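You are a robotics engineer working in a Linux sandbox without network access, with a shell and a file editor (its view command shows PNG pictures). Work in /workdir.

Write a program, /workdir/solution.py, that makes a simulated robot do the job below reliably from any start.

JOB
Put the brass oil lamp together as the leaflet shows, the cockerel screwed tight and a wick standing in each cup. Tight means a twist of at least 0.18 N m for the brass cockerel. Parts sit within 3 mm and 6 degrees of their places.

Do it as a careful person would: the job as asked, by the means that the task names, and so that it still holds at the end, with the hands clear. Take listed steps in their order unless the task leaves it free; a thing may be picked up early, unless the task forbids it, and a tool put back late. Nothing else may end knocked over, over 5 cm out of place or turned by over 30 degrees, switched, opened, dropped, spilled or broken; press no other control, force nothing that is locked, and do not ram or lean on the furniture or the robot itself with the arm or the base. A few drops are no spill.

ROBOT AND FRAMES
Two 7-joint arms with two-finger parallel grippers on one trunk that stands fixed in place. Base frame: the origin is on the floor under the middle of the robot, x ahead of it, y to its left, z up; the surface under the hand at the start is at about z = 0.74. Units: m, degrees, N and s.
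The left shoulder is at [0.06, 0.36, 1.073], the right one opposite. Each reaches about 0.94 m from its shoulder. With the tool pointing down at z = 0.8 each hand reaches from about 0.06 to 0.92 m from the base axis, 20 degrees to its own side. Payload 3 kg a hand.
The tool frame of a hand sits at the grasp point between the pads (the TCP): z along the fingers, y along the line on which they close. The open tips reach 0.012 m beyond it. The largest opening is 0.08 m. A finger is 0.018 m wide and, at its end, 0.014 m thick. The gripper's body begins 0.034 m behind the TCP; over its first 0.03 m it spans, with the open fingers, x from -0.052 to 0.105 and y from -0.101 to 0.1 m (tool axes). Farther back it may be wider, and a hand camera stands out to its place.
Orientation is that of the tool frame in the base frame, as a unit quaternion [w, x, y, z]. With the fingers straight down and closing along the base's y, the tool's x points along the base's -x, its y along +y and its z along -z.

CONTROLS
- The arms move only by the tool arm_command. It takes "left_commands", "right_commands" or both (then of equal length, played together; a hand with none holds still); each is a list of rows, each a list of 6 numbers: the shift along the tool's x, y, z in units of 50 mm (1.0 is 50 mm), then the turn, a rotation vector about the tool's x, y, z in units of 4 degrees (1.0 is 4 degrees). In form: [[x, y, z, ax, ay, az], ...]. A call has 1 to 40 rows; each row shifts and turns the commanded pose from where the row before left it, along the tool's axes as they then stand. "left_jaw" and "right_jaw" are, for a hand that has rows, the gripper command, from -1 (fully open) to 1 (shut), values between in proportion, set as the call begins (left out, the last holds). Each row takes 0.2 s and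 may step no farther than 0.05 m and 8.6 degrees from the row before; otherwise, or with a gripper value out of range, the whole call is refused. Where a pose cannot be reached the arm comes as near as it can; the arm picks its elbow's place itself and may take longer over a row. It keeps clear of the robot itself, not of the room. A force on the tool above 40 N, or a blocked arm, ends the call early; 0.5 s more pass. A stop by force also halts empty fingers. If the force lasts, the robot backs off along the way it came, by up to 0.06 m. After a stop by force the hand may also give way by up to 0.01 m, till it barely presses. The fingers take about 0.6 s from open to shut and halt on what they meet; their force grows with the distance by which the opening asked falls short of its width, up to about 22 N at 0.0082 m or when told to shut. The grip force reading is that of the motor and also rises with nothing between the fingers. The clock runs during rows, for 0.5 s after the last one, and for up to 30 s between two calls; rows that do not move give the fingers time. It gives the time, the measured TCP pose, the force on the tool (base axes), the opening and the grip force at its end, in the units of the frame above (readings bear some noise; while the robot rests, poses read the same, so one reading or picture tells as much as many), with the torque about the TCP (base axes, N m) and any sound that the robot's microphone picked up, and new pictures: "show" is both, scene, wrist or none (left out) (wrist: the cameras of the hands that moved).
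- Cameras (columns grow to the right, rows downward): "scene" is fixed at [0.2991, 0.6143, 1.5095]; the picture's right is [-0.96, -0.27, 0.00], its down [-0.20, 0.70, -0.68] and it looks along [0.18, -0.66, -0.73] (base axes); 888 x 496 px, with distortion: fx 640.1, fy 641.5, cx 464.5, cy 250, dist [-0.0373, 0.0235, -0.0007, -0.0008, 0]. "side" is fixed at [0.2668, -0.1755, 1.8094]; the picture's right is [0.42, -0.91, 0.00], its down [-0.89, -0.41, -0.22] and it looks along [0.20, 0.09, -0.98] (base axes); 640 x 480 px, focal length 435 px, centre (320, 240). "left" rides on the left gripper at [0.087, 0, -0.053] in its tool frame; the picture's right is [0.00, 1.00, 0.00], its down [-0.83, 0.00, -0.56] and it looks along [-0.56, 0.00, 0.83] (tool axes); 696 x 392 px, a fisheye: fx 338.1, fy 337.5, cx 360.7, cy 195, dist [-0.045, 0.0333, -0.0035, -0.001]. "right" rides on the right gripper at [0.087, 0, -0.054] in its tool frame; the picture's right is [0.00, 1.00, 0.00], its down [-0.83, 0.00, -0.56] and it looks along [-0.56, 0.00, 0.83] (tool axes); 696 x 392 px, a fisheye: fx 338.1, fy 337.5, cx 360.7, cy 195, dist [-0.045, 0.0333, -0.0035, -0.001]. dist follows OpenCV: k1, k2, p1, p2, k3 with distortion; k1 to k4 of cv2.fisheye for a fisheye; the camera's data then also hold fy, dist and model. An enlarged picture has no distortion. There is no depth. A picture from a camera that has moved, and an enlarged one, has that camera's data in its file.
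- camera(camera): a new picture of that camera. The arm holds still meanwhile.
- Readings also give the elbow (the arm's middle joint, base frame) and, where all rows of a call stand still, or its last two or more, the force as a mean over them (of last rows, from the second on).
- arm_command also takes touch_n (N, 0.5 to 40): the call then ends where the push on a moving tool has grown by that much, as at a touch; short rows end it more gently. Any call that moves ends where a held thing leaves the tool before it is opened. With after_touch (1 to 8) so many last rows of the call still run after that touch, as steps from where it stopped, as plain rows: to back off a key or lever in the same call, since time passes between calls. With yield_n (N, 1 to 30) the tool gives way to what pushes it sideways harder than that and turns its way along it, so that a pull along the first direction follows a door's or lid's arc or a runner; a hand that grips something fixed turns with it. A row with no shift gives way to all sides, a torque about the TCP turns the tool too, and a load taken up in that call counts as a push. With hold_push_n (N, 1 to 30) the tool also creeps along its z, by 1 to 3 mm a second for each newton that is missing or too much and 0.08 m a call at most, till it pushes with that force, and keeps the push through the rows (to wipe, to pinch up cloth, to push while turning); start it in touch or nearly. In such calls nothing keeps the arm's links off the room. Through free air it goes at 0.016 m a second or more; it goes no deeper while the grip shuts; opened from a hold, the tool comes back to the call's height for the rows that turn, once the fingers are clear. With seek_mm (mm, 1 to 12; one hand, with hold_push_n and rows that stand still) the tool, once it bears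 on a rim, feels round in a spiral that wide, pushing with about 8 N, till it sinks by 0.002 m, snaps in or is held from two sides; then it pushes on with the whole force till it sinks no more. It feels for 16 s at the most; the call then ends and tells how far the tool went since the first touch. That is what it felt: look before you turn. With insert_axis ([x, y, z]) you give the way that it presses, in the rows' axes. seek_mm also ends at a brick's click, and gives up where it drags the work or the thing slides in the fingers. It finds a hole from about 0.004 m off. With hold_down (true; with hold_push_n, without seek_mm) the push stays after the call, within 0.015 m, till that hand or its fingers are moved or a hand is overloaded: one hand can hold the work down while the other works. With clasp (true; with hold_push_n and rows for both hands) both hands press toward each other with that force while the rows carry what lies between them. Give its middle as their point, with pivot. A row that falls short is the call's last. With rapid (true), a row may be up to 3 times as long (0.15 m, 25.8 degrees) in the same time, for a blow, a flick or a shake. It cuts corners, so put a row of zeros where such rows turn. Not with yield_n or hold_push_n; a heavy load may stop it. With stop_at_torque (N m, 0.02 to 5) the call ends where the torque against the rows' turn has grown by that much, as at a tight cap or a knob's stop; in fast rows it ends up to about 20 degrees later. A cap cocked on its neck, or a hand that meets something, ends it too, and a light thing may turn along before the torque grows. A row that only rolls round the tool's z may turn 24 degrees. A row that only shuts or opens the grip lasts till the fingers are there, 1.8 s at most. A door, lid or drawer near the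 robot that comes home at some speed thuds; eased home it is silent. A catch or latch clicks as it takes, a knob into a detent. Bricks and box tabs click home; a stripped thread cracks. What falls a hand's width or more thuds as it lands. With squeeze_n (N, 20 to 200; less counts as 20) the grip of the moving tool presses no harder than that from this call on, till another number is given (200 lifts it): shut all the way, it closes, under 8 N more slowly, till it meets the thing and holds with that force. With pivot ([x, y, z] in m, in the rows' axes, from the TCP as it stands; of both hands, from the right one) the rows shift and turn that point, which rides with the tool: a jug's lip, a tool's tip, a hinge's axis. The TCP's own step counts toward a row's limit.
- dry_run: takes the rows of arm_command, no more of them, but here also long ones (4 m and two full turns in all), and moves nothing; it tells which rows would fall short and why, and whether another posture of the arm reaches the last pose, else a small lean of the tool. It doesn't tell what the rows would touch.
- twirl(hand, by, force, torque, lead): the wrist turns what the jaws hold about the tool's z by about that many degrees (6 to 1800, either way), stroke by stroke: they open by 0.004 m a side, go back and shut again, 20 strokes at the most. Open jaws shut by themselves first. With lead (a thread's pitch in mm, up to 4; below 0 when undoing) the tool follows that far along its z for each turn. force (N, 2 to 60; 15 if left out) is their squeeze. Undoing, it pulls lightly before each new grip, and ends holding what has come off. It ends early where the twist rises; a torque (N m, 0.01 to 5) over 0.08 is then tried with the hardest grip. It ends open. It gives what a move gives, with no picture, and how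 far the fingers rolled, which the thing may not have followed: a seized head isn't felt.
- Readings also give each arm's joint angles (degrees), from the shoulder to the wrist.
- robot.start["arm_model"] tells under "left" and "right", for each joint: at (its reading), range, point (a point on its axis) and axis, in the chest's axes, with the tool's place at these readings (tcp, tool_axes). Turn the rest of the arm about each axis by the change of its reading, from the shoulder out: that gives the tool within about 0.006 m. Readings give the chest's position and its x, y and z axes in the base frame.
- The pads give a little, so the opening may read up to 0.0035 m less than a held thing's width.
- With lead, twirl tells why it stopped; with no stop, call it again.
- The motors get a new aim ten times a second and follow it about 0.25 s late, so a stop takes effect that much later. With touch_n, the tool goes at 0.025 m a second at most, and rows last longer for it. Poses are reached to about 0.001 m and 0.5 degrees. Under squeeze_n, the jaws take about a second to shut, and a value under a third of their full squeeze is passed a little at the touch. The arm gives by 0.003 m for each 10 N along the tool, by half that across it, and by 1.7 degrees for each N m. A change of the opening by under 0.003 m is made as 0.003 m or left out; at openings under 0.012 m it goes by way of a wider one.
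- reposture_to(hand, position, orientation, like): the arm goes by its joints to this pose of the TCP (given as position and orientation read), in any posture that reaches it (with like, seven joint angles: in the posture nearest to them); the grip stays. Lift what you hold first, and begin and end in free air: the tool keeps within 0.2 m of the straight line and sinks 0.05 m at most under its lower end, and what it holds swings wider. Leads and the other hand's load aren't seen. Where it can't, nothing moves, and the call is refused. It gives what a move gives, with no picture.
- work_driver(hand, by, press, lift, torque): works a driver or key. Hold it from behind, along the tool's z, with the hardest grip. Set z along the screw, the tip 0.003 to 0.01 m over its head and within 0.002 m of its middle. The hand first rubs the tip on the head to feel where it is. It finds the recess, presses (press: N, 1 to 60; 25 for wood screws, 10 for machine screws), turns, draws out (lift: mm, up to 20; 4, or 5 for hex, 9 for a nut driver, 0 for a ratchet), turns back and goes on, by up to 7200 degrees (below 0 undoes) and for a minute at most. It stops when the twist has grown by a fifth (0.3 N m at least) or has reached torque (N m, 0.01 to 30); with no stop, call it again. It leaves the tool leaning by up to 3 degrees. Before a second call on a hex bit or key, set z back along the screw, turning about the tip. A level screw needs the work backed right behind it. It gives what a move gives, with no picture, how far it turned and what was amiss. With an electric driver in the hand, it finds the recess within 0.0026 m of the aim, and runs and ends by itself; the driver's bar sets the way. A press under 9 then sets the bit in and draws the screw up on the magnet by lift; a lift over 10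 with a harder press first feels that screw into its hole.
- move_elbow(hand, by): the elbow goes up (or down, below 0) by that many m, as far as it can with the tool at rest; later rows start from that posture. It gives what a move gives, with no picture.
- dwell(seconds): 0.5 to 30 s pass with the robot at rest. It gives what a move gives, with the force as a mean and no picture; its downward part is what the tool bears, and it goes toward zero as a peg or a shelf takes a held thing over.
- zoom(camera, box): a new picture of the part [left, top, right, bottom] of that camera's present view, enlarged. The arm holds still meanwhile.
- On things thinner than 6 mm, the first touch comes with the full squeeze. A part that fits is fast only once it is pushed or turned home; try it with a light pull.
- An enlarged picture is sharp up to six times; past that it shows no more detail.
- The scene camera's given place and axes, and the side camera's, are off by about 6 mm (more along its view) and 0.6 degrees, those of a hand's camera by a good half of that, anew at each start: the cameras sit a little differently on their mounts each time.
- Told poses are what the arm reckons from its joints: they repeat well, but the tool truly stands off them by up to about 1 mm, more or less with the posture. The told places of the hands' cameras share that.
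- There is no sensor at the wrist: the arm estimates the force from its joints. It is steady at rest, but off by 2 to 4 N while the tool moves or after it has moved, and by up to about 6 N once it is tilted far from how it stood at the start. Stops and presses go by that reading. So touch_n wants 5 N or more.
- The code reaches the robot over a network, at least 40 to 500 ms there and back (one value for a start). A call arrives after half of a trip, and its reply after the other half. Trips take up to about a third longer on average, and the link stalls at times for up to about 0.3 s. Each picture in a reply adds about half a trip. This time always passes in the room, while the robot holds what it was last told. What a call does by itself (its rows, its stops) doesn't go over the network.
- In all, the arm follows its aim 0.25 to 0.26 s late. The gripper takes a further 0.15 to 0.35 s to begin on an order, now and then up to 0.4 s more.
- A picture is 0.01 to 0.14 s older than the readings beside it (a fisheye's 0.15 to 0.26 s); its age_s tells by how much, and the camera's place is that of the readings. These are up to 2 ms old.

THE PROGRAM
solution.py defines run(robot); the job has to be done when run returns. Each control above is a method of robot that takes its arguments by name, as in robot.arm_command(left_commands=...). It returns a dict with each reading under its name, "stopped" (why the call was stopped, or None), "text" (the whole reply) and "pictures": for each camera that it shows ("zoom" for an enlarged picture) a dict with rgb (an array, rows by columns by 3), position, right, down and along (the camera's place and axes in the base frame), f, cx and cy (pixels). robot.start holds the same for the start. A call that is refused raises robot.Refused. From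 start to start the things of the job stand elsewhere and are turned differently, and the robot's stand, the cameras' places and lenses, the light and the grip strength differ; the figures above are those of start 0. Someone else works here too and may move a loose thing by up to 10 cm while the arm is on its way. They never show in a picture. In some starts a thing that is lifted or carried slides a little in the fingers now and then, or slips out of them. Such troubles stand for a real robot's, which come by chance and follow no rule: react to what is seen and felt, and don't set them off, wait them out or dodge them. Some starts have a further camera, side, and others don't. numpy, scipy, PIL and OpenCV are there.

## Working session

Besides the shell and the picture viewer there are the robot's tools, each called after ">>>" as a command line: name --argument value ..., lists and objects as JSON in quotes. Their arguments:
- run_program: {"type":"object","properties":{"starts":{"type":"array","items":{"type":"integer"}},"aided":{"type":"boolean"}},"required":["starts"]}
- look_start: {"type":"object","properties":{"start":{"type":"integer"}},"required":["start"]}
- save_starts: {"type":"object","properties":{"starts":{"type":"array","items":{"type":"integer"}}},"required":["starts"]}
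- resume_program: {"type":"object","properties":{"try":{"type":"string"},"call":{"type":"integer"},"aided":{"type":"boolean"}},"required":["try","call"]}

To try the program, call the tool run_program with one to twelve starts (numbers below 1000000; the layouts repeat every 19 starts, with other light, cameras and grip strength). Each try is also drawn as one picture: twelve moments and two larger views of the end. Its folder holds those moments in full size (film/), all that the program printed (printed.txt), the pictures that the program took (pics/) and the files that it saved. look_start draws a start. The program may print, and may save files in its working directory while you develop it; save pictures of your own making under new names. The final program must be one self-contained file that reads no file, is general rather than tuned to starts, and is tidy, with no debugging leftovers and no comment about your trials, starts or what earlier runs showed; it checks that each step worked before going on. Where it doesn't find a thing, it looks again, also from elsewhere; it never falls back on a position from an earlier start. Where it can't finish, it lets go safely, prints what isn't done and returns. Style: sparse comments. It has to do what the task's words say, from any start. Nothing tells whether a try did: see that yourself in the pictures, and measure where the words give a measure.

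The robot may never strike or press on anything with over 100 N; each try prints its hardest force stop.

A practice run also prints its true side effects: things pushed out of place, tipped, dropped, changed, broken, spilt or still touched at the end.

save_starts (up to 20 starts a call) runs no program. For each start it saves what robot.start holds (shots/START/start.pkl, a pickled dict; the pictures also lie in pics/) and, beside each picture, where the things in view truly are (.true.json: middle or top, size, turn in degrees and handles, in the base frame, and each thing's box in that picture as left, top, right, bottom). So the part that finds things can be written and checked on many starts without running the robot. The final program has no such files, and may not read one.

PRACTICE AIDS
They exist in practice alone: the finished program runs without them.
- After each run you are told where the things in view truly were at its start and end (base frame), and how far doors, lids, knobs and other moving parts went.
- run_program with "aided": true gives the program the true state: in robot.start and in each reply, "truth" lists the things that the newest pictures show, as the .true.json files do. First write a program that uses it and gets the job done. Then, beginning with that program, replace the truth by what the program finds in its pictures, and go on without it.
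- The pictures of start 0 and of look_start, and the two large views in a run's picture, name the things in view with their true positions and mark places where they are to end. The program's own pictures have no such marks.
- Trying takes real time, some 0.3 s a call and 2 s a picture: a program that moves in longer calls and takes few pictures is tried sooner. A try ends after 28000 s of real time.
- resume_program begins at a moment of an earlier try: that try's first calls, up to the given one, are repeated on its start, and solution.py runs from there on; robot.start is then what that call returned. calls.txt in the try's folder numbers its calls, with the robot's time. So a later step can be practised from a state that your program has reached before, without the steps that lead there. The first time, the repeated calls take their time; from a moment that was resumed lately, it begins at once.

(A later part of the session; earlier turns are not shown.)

View /workdir/dev/a.jpg

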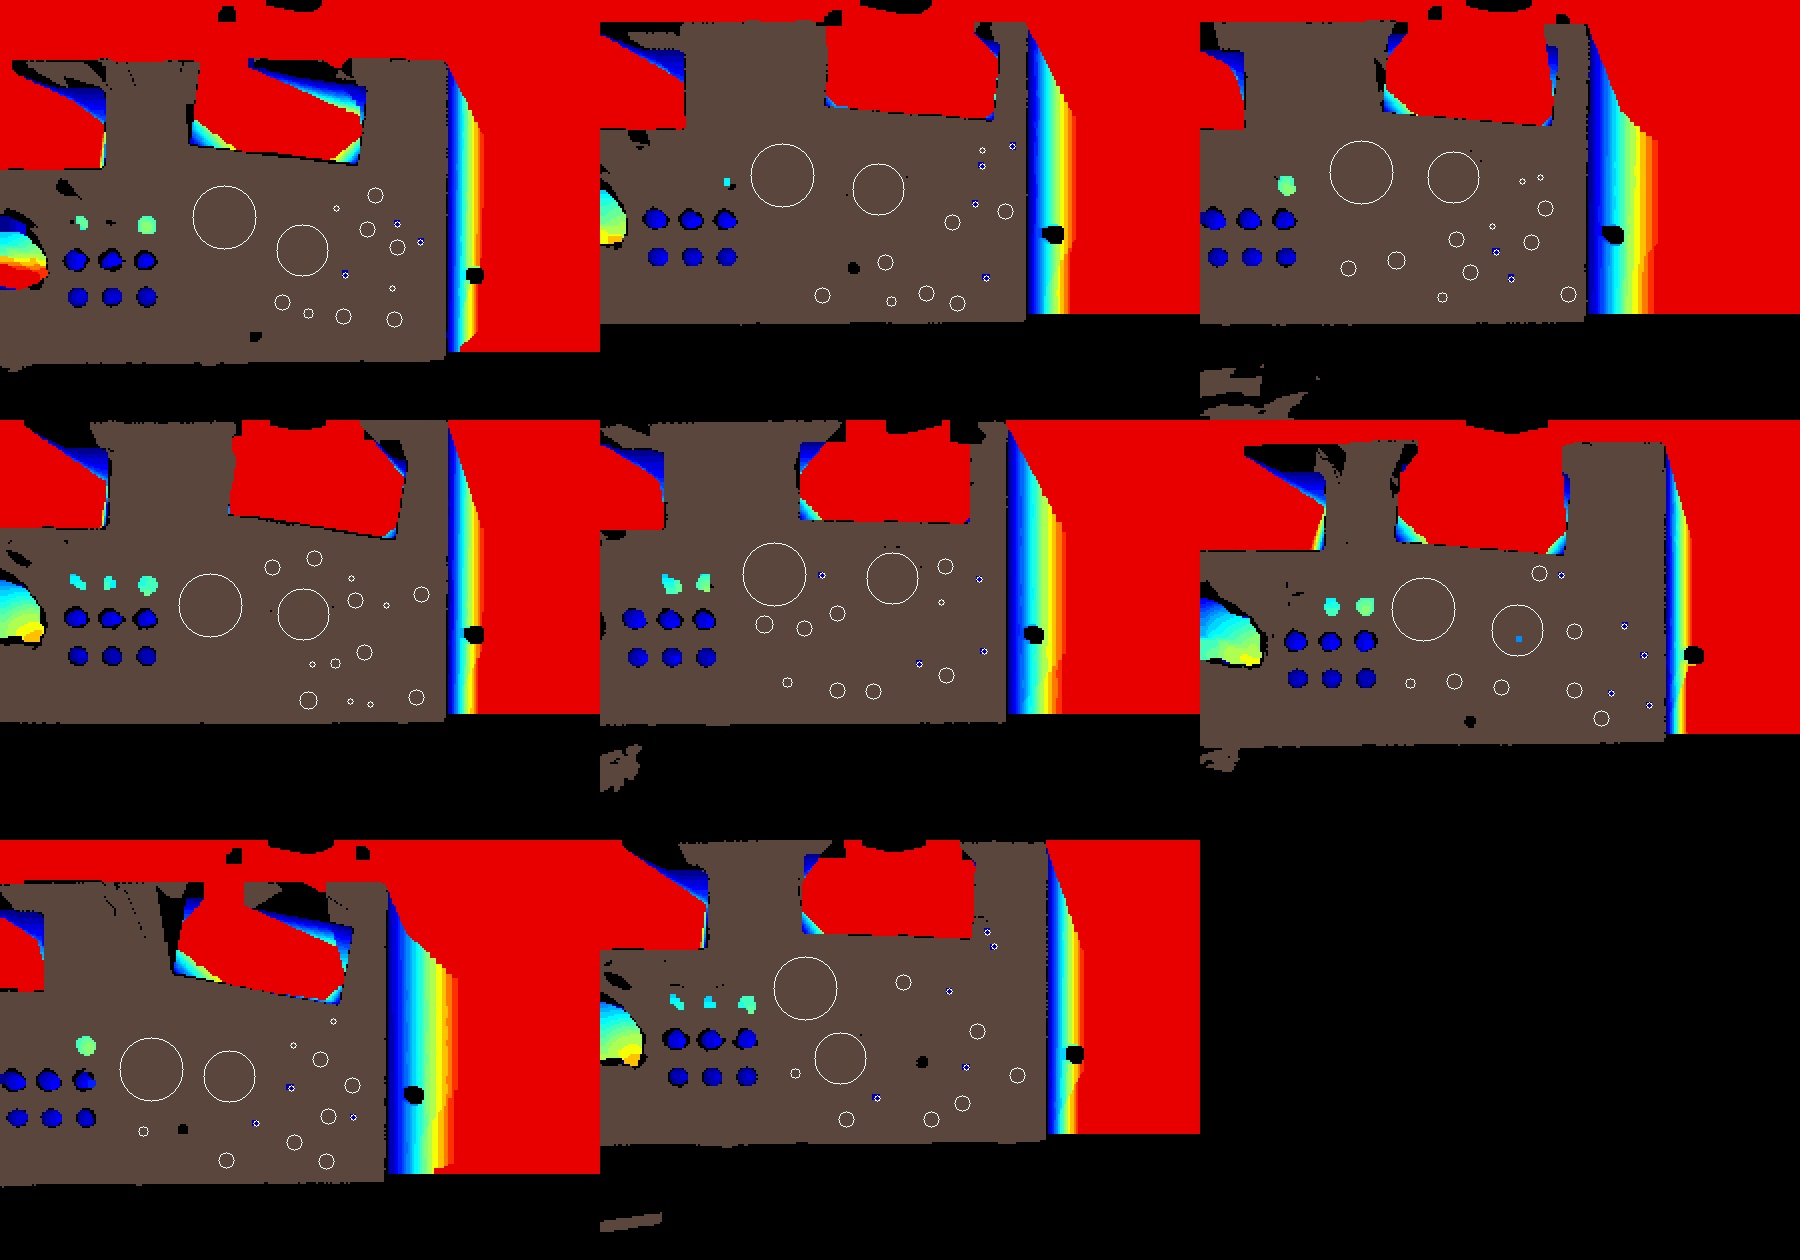

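View /workdir/dev/b.jpg

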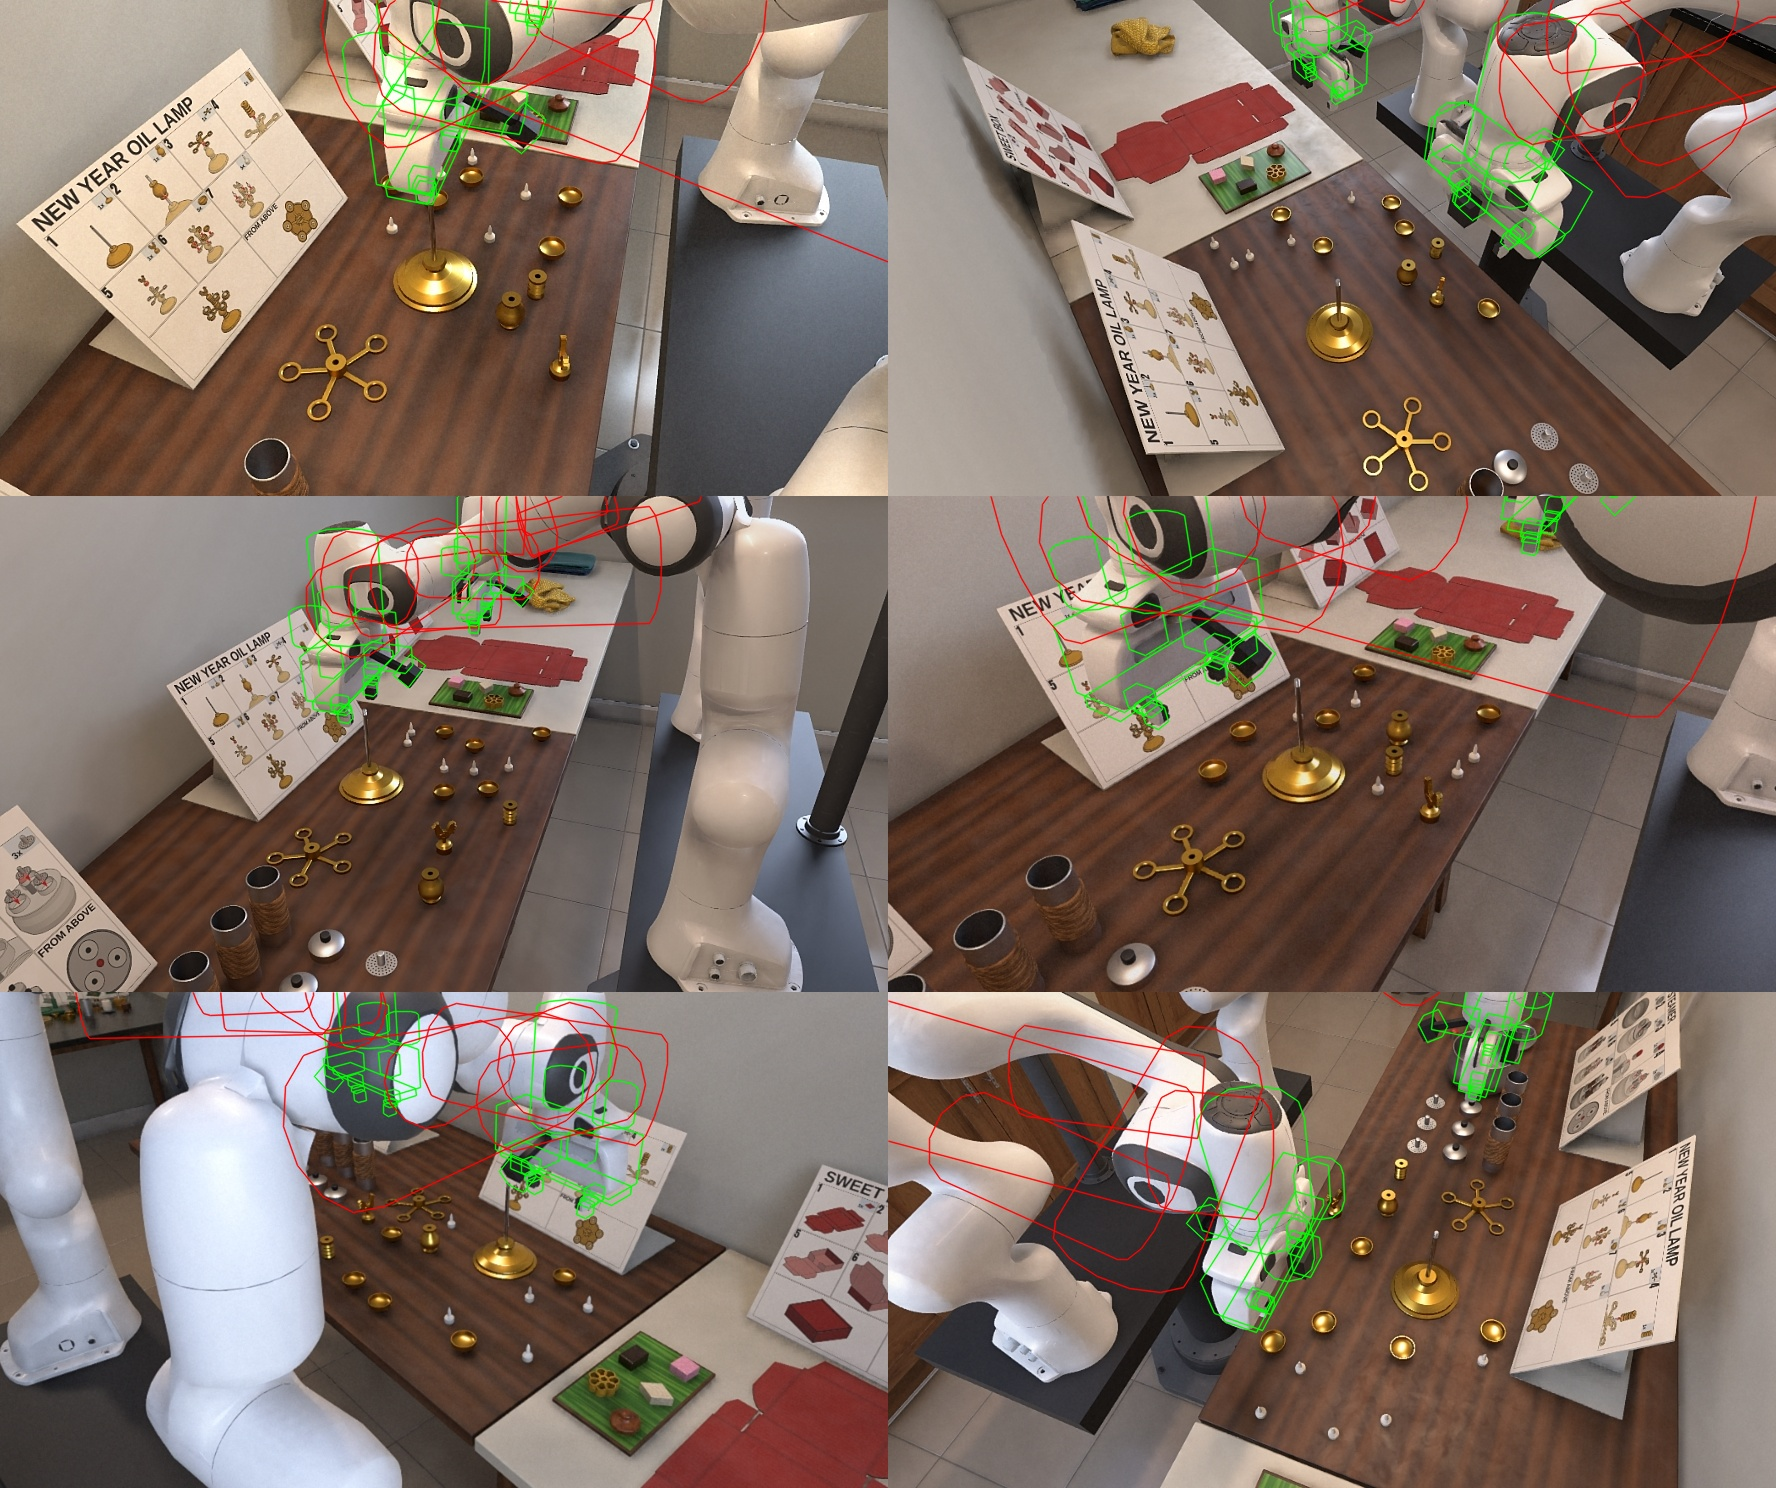

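```bash
cd /workdir; ls -la src dev runs; wc -l src/*
```

```text
dev:
total 6040
drwxr-xr-x 2 agent agent   4096 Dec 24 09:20 .
drwxr-xr-x 8 agent agent   4096 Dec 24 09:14 ..
-rw-r--r-- 1 agent agent 288716 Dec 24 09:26 a.jpg
-rw-r--r-- 1 agent agent 918325 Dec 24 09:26 b.jpg
-rw-r--r-- 1 agent agent   3204 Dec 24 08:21 base.py
-rw-r--r-- 1 agent agent     52 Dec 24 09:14 build.sh
-rw-r--r-- 1 agent agent   1184 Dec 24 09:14 cal.py
-rw-r--r-- 1 agent agent   7198 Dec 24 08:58 collect.py
-rw-r--r-- 1 agent agent    210 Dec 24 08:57 data.py
-rw-r--r-- 1 agent agent   2763 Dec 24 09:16 hough.py
-rw-r--r-- 1 agent agent  30383 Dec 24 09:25 lamp.py
-rw-r--r-- 1 agent agent 157727 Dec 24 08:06 lay.png
-rw-r--r-- 1 agent agent   1556 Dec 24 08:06 lay.py
-rw-r--r-- 1 agent agent 566055 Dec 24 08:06 m_left0.jpg
-rw-r--r-- 1 agent agent 553952 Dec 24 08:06 m_left1.jpg
-rw-r--r-- 1 agent agent  89749 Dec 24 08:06 m_left2.jpg
-rw-r--r-- 1 agent agent 507550 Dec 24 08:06 m_right0.jpg
-rw-r--r-- 1 agent agent 493369 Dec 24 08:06 m_right1.jpg
-rw-r--r-- 1 agent agent  84473 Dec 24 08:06 m_right2.jpg
-rw-r--r-- 1 agent agent 615764 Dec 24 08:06 m_scene0.jpg
-rw-r--r-- 1 agent agent 626236 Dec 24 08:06 m_scene1.jpg
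-rw-r--r-- 1 agent agent  88556 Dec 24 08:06 m_scene2.jpg
-rw-r--r-- 1 agent agent 491418 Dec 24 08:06 m_side0.jpg
-rw-r--r-- 1 agent agent 506057 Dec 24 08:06 m_side1.jpg
-rw-r--r-- 1 agent agent  72852 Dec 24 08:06 m_side2.jpg
-rw-r--r-- 1 agent agent    631 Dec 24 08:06 mont.py
-rw-r--r-- 1 agent agent   1477 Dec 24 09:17 mounts.pkl
-rw-r--r-- 1 agent agent    754 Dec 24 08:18 sheet.py
-rw-r--r-- 1 agent agent   1940 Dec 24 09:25 tsurv.py
-rw-r--r-- 1 agent agent   1099 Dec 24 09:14 viz.py

runs:
total 68
drwxr-xr-x 17 agent agent 4096 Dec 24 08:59 .
drwxr-xr-x  8 agent agent 4096 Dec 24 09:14 ..
drwxr-xr-x  4 agent agent 4096 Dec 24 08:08 002_start0
drwxr-xr-x  4 agent agent 4096 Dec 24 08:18 003_start0
drwxr-xr-x  4 agent agent 4096 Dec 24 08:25 004_start0
drwxr-xr-x  4 agent agent 4096 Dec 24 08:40 005_start0
drwxr-xr-x  4 agent agent 4096 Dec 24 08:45 006_start0
drwxr-xr-x  4 agent agent 4096 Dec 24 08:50 007_start0
drwxr-xr-x  4 agent agent 4096 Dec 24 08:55 008_start0
drwxr-xr-x  4 agent agent 4096 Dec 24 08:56 008_start13
drwxr-xr-x  4 agent agent 4096 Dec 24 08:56 008_start14
drwxr-xr-x  4 agent agent 4096 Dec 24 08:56 008_start15
drwxr-xr-x  4 agent agent 4096 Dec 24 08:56 008_start2
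drwxr-xr-x  4 agent agent 4096 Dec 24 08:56 008_start4
drwxr-xr-x  4 agent agent 4096 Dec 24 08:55 008_start7
drwxr-xr-x  4 agent agent 4096 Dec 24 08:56 008_start9
drwxr-xr-x  4 agent agent 4096 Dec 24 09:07 009_start0

src:
total 48
drwxr-xr-x 2 agent agent 4096 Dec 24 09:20 .
drwxr-xr-x 8 agent agent 4096 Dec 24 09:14 ..
-rw-r--r-- 1 agent agent 1640 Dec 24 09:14 a_geom.py
-rw-r--r-- 1 agent agent 7856 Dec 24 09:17 b_shapes.py
-rw-r--r-- 1 agent agent 7474 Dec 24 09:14 c_vision.py
-rw-r--r-- 1 agent agent 9088 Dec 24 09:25 d_survey.py
-rw-r--r-- 1 agent agent 4325 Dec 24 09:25 e_hand.py
   71 src/a_geom.py
  154 src/b_shapes.py
  149 src/c_vision.py
  179 src/d_survey.py
  101 src/e_hand.py
  654 total
```

```bash
cd /workdir; cat src/a_geom.py src/b_shapes.py src/c_vision.py
```

```text
"""Puts the brass oil lamp together: stems, crown, cockerel, five cups and five wicks."""
import itertools
from dataclasses import dataclass, field

import cv2
import numpy as np
from scipy import ndimage
from scipy.spatial.transform import Rotation

TABLE = 0.74
UP = np.array([0.0, 0.0, 1.0])
HANDS = ("left", "right")


# ---------------------------------------------------------------- frames

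def frame(at=(0, 0, 0), **turns):
    """A 4x4 pose; turns are in degrees about the named axes, outermost first."""
    pose = np.eye(4)
    if turns:
        angles = list(turns.values())
        pose[:3, :3] = Rotation.from_euler("".join(turns).upper(), angles if angles[1:] else angles[0],
                                           degrees=True).as_matrix()
    pose[:3, 3] = at
    return pose


def twist(six):
    pose = frame(six[:3])
    pose[:3, :3] = cv2.Rodrigues(np.array(six[3:], float))[0]
    return pose


def shifted(pose, by):
    moved = pose.copy()
    moved[:3, 3] += by
    return moved


def carry(pose, points):
    return np.asarray(points) @ pose[:3, :3].T + pose[:3, 3]


inv = np.linalg.inv
norm = np.linalg.norm


def unit(v):
    return v / np.maximum(norm(v, axis=-1, keepdims=True), 1e-12)


def wrap(degrees, period=360):
    return (degrees + period / 2) % period - period / 2


def bearing(v):
    return float(np.degrees(np.arctan2(v[1], v[0])))


def toward(degrees):
    return np.array([np.cos(np.radians(degrees)), np.sin(np.radians(degrees)), 0.0])


def apart(a, b):
    return float(norm(a[:2, 3] - b[:2, 3]))


def lean(pose):
    return float(np.degrees(np.arccos(np.clip(pose[2, 2], -1, 1))))


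# ---------------------------------------------------------------- shapes

class Piece:
    """A solid made from an anticlockwise polygon (mm); corners sharper than `crease` show as edges."""
    CELL = 0.00025

    def __init__(self, polygon, crease=25):
        self.corners = np.array(polygon, float) / 1000
        self.sides = np.roll(self.corners, -1, 0) - self.corners
        self.normals = unit(self.sides[:, ::-1] * [1, -1])
        self.sharp = (self.normals * np.roll(self.normals, 1, 0)).sum(1) < np.cos(np.radians(crease))

    def fill(self, corners):
        self.origin = corners.min(0) - 0.001
        cells = np.round((corners - self.origin) / self.CELL).astype(np.int32)
        grid = np.zeros(cells.max(0)[::-1] + 4, np.uint8)
        self.grid = cv2.erode(cv2.fillPoly(grid, [cells], 1), np.ones((5, 5), np.uint8)) > 0

    def covers(self, a, b):
        col = np.clip((a - self.origin[0]) / self.CELL + 0.5, 0, self.grid.shape[1] - 1).astype(int)
        row = np.clip((b - self.origin[1]) / self.CELL + 0.5, 0, self.grid.shape[0] - 1).astype(int)
        return self.grid[row, col]

    def hides(self, points, eye):
        way = unit(eye - points)
        along = ((self.middle - points) * way).sum(1)
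        chord = self.radius ** 2 - ((self.middle - points) ** 2).sum(1) + along ** 2
        half = np.sqrt(np.maximum(chord, 0))
        near = (chord > 0) & (along + half > 0)
        steps = np.linspace(np.maximum(along - half, 0)[near], (along + half)[near], 16 + int(self.radius / 0.0009)).T
        hidden = np.zeros(len(points), bool)
        hidden[near] = self.holds(points[near, None] + steps[..., None] * way[near, None]).any(1)
        return hidden


def dotted(a, b, spacing=0.0012):
    count = int(np.clip(norm(b - a) / spacing, 1, 40))
    return a + (np.arange(count)[:, None] + 0.5) / count * (b - a), np.tile(unit(b - a), (count, 1))


class Round(Piece):
    """The polygon, as (radius, height), turned about z."""

    def __init__(self, polygon, crease=25):
        super().__init__(polygon, crease)
        r, z = self.corners.T
        self.fill(np.c_[np.where(r > 0, r, -0.002), z])
        self.middle = UP * (z.min() + z.max()) / 2
        self.radius = np.hypot(r, z - self.middle[2]).max()
        turn = np.linspace(0, 2 * np.pi, 20, endpoint=False)
        rims = [np.c_[a * np.cos(turn), a * np.sin(turn), b + 0 * turn] for a, b in self.corners]
        self.facets = [np.vstack([rims[i - 1], rims[i]]) for i in range(len(r)) if r[i - 1] + r[i] > 0]

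    def holds(self, p):
        return self.covers(np.hypot(p[..., 0], p[..., 1]), p[..., 2])

    def edges(self, eye):
        out, azimuth = np.hypot(*eye[:2]) + 1e-9, np.arctan2(eye[1], eye[0])
        for i, (r, z) in enumerate(self.corners):
            if r > 0:
                turn = np.linspace(0, 2 * np.pi, int(np.clip(r / 0.0002, 16, 110)), endpoint=False)
                sight = np.c_[out * np.cos(turn - azimuth) - r, eye[2] - z + 0 * turn]
                before, after = sight @ self.normals[i - 1] > 0, sight @ self.normals[i] > 0
                turn = turn[(before != after) | (self.sharp[i] & after)]
                cos, sin = np.cos(turn), np.sin(turn)
                yield np.c_[r * cos, r * sin, z + 0 * turn], np.c_[-sin, cos, 0 * turn]
            (nr, nz), (dr, dz) = self.normals[i], self.sides[i]
            if r + dr > 0 and abs(nr * r - nz * (eye[2] - z)) < abs(nr) * out:
                spread = np.arccos((nr * r - nz * (eye[2] - z)) / (nr * out))
                for way in (toward(np.degrees(azimuth + spread)), toward(np.degrees(azimuth - spread))):
                    yield dotted(r * way + z * UP, (r + dr) * way + (z + dz) * UP)


class Slab(Piece):
    """The polygon, as (x, z), drawn out along y."""

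    def __init__(self, polygon, thickness, crease=25):
        super().__init__(polygon, crease)
        self.fill(self.corners)
        self.half = np.array([0, thickness / 2000, 0])
        self.flat = np.insert(self.corners, 1, 0, axis=1)
        self.middle = (self.flat.min(0) + self.flat.max(0)) / 2
        self.radius = norm(self.flat + self.half - self.middle, axis=1).max()
        self.facets = [self.flat + self.half, self.flat - self.half]
        self.facets += [np.array([a + self.half, b + self.half, b - self.half, a - self.half])
                        for a, b in zip(self.flat, np.roll(self.flat, 1, 0))]

    def holds(self, p):
        return (np.abs(p[..., 1]) < self.half[1] - 0.0004) & self.covers(p[..., 0], p[..., 2])

    def edges(self, eye):
        facing = ((eye[[0, 2]] - self.corners) * self.normals).sum(1) > 0
        for i, (a, b) in enumerate(zip(self.flat, np.roll(self.flat, -1, 0))):
            for side in (self.half, -self.half):
                if facing[i] or (eye - side) @ side > 0:
                    yield dotted(a + side, b + side)
            if facing[i] != facing[i - 1] or (facing[i] and self.sharp[i]):
                yield dotted(a + self.half, a - self.half)


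def placed(shape, pose):
    """A shape is a list of (piece, pose)."""
    return [(piece, pose @ own) for piece, own in shape]


def visible_edges(shape, eye, screens=()):
    """Points and directions of the shape's edges that neither it nor the screens hide from the eye."""
    points, ways = [], []
    for piece, pose in shape:
        for p, w in piece.edges(carry(inv(pose), eye)):
            points.append(carry(pose, p))
            ways.append(w @ pose[:3, :3].T)
    points, ways = np.vstack(points), np.vstack(ways)
    for piece, pose in [*shape, *screens]:
        back = inv(pose)
        shown = ~piece.hides(carry(back, points), carry(back, eye))
        points, ways = points[shown], ways[shown]
    return points, ways


RING_RADIUS = 0.066
RINGS = [frame(z=72 * i) @ frame((RING_RADIUS, 0, 0)) for i in range(5)]
RING = Round([(10.4, 0), (15.5, 0), (15.5, 6), (12, 6), (10.4, 4.4)])
SPOKE = Slab([(13, 1), (51, 1), (51, 5), (13, 5)], 7)
COCKEREL_PLATE = [
    (3.5, 20), (2.5, 27.5), (10, 30.7), (14.7, 37.5), (15.3, 45), (15.6, 53), (17, 54), (16.3, 57), (21.5, 59),
    (16.5, 61.8), (17.3, 64.6), (15, 64.3), (13.5, 67.8), (11.8, 65.2), (9, 66.6), (8.8, 61.5), (6, 50.5),
    (2, 46.3), (-4.5, 47.5), (-8, 53.5), (-12.5, 60.4), (-18.6, 61.3), (-22.6, 57.8), (-19, 57), (-23.2, 50.8),
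    (-18.3, 50.5), (-22.3, 43.3), (-17.3, 44.5), (-18.7, 36.5), (-13, 38.5), (-8.5, 31), (-2.3, 27.5), (-3.3, 20)]


def whole(*pieces):
    return [(piece, frame()) for piece in pieces]


SHAPES = {
    "foot": whole(Round([(0, 0), (66, 0), (66, 5), (60, 8), (59, 13), (46, 22), (26.5, 29.5), (15, 38),
                         (18.5, 42.5), (16, 50), (0, 50)], 40),
                  Round([(0, 50), (4, 50), (4, 171), (0, 171)]),
                  Round([(0, 171), (4, 171), (4, 181), (3, 182.3), (0, 182.3)])),
    "bulbous stem": whole(Round([(4.4, 0), (15, 0), (15, 4), (11, 7.5), (16, 11), (20, 16), (22, 22), (21.5, 28),
                                 (18, 35), (13.5, 42), (10.3, 47), (10, 50), (14, 52), (14, 56), (4.4, 56)])),
    "crown": whole(Round([(4.4, 0), (14, 0), (14, 22), (4.4, 22)]))
    + [(RING, ring) for ring in RINGS] + [(SPOKE, frame(z=72 * i)) for i in range(5)],
    "ribbed stem": whole(Round([(4.4, 0), (13.5, 0), (13.5, 4), (10.5, 8.5), (13.2, 12.5), (10.5, 16.5), (13.2, 20.5),
                                (10.5, 24.5), (13.2, 28.5), (10.5, 32.5), (13.5, 38), (13.5, 42), (4.4, 42)], 40)),
    "cockerel": whole(Round([(0, 0), (15, 0), (15, 13.3), (12, 17.5), (4, 21), (0, 21)]), Slab(COCKEREL_PLATE, 8)),
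    "cup": whole(Round([(0, 0), (9.7, 0), (9.7, 7), (16, 7), (21.5, 11.5), (22, 15), (22, 22), (20.5, 22), (19.5, 14.5),
                        (12, 11), (0, 11)], 50)),
    "wick": whole(Round([(0, 0), (6, 0), (9, 3), (9, 10.5), (7, 13.5), (3.4, 17), (3, 28), (1, 34),
                         (0, 34)], 100)),
}


# ---------------------------------------------------------------- pictures

class View:
    """A picture with its lens; `told` is the camera's pose as reported, `mount` the correction found for it."""

    def __init__(self, picture, mount=None):
        self.rgb = picture["rgb"]
        self.focal = np.array([picture["f"], picture.get("fy", picture["f"])])
        self.centre = np.array([picture["cx"], picture["cy"]], float)
        self.fisheye = picture["dist"] if picture.get("model") == "fisheye" else None
        self.told = frame(picture["position"])
        self.told[:3, :3] = np.array([picture["right"], picture["down"], picture["along"]]).T
        self.mount = np.zeros(6) if mount is None else mount
        self._slopes = None

    @property
    def pose(self):
        return self.told @ twist(self.mount)

    def lens(self, p):
        depth = np.maximum(p[..., 2:], 1e-3)
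        if self.fisheye is None:
            return self.centre + self.focal * p[..., :2] / depth
        off = norm(p[..., :2], axis=-1, keepdims=True) + 1e-9
        angle = np.arctan2(off, depth)
        bent = angle * (1 + sum(k * angle ** (2 * i + 2) for i, k in enumerate(self.fisheye)))
        return self.centre + self.focal * p[..., :2] * bent / off

    def pixels(self, points):
        return self.lens(carry(inv(self.pose), points))

    def on_level(self, pixels, z):
        flat = (np.array(pixels, float) - self.centre) / self.focal
        if self.fisheye is not None:
            flat = cv2.fisheye.undistortPoints(flat.reshape(-1, 1, 2), np.eye(3), np.array(self.fisheye))
        rays = np.insert(flat.reshape(-1, 2), 2, 1, axis=1) @ self.pose[:3, :3].T
        return self.pose[:3, 3] + rays * (z - self.pose[2, 3]) / np.minimum(rays[:, 2:], -1e-3)

    def shows(self, pixels, border=4):
        return ((pixels > border) & (pixels < np.array(self.rgb.shape[1::-1]) - 1 - border)).all(-1)

    @property
    def slopes(self):
        """Per pixel: how clearly an edge runs there (0 to 1), as a vector at twice its angle, and its steepness."""
        if self._slopes is None:
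            image = cv2.GaussianBlur(np.sqrt(self.rgb.astype(np.float32) + 4), (0, 0), 1.3)
            dx, dy = (cv2.Sobel(image, -1, i, 1 - i, scale=1 / 8) for i in (1, 0))
            cos, sin = (dx * dx - dy * dy).sum(2), 2 * (dx * dy).sum(2)
            power = np.hypot(cos, sin)
            clear = 1 / (power + max(12 * np.median(power), 0.01))
            self._slopes = np.dstack([cos * clear, sin * clear, np.sqrt(power)])
        return self._slopes


def sample(image, pixels):
    spots = pixels.reshape(-1, pixels.shape[-2], 2).astype(np.float32)
    return cv2.remap(image, spots, None, cv2.INTER_LINEAR).reshape(*pixels.shape[:-1], *image.shape[2:])


def doubled(normals):
    return np.stack([normals[..., 0] ** 2 - normals[..., 1] ** 2, 2 * normals[..., 0] * normals[..., 1]], -1)


class Match:
    """A shape's edges laid over one picture. `place(x)` is the shape's pose as the camera sees it."""

    def __init__(self, view, shape, place, screens=()):
        self.view, self.shape, self.place = view, shape, place
        self.screens = placed(screens, inv(view.pose))

    def lay(self, x):
        back = inv(self.place(x))
        points, ways = visible_edges(self.shape, back[:3, 3], placed(self.screens, back))
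        pixels = self.pixels(x, points)
        along = unit(self.pixels(x, points + 1e-4 * ways) - pixels)
        shown = self.view.shows(pixels)
        self.points, self.normals = points[shown], along[shown, ::-1] * [1, -1]
        self.scale = self.view.focal[0] / 1000 / norm(carry(self.place(x), points.mean(0))) if len(points) else 1
        return len(self.points) >= 20

    def pixels(self, x, points=None):
        return self.view.lens(carry(self.place(x), self.points if points is None else points))

    def sweep(self, x, trials, blur_mm):
        """How well the edges lie for each of the trial values."""
        shrink = max(1.0, blur_mm * self.scale / 1.5)
        field = cv2.resize(self.view.slopes[..., :2], None, fx=1 / shrink, fy=1 / shrink, interpolation=cv2.INTER_AREA)
        field = cv2.GaussianBlur(field, (0, 0), blur_mm * self.scale / shrink)
        every = max(1, len(self.points) // 250)
        pixels = np.array([self.pixels(trial, self.points[::every]) for trial in trials])
        return (sample(field, (pixels + 0.5) / shrink - 0.5) * doubled(self.normals[::every])).sum(2).mean(1)

    def nearest(self, x, reach):
        """For each point, how far along its normal the best edge lies (pixels), and how clear that edge is."""
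        steps = np.arange(-int(reach) - 2, int(reach) + 3)
        seen = sample(self.view.slopes, self.pixels(x)[:, None] + steps[:, None] * self.normals[:, None])
        clear = (seen[..., :2] * doubled(self.normals)[:, None]).sum(2)[:, 1:-1]
        before, steep, after = seen[:, :-2, 2], seen[:, 1:-1, 2], seen[:, 2:, 2]
        clear = np.where((steep > before) & (steep >= after), np.maximum(clear, 0), 0)
        offsets = steps[1:-1] + (after - before) / np.maximum(2 * (2 * steep - before - after), 1e-6)
        best = np.arange(len(seen)), np.argmax(clear / (1 + (steps[1:-1] / reach) ** 2), 1)
        return np.where(clear[best] > 0, offsets[best], 0), clear[best]

    def score(self, x):
        tolerance = max(1.2, 0.3 * self.scale)
        offsets, clear = self.nearest(x, 2 * tolerance)
        return float(np.mean((np.abs(offsets) < tolerance) * np.minimum(clear / 0.5, 1)))


def refine(matches, x, spread, reaches_mm=(1.5, 1.0, 0.7, 0.5, 0.4, 0.4)):
    """Least-squares fit of x to the matches; `spread` is how far each value may be expected to be from zero."""
    x, spread = np.array(x, float), np.array(spread, float)
    for i, reach_mm in enumerate(reaches_mm):
        if i % 3 == 0 and not all([match.lay(x) for match in matches]):
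            return x, 0.0
        rows, misses, weights = [], [], []
        for match in matches:
            reach = max(2.0, reach_mm * match.scale)
            offsets, clear = match.nearest(x, reach)
            base = match.pixels(x)
            rows.append(np.array([((match.pixels(x + d) - base) * match.normals).sum(1)
                                  for d in np.diag(spread * 1e-3)]).T * 1e3 / reach)
            misses.append(offsets / reach)
            weights.append(clear ** 2)
        rows, misses, weights = np.vstack(rows), np.concatenate(misses), np.concatenate(weights)
        step = np.zeros(len(x))
        for _ in range(4):
            w = weights / (1 + (2.5 * (misses - rows @ step)) ** 2)
            step = np.linalg.solve(rows.T * w @ rows + np.eye(len(x)), rows.T * w @ misses - x / spread)
        x += step * spread
    return x, min(match.score(x) for match in matches)


def locate(view, shape, pose_of, spread, search, screens=(), blur_mm=0.8):
    """Fits pose_of(x), starting from the best of a grid (`search`: a list of values for each of the first x)."""
    to_camera = inv(view.pose)
    match = Match(view, shape, lambda x: to_camera @ pose_of(x), screens)
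    x = np.zeros(len(spread))
    if not match.lay(x):
        return pose_of(x), 0.0
    trials = np.array([[*values, *x[len(values):]] for values in itertools.product(*search)])
    x, score = refine([match], trials[np.argmax(match.sweep(x, trials, blur_mm))], spread)
    return pose_of(x), score


def span(half, step):
    return np.arange(-round(half / step), round(half / step) + 1) * step
```

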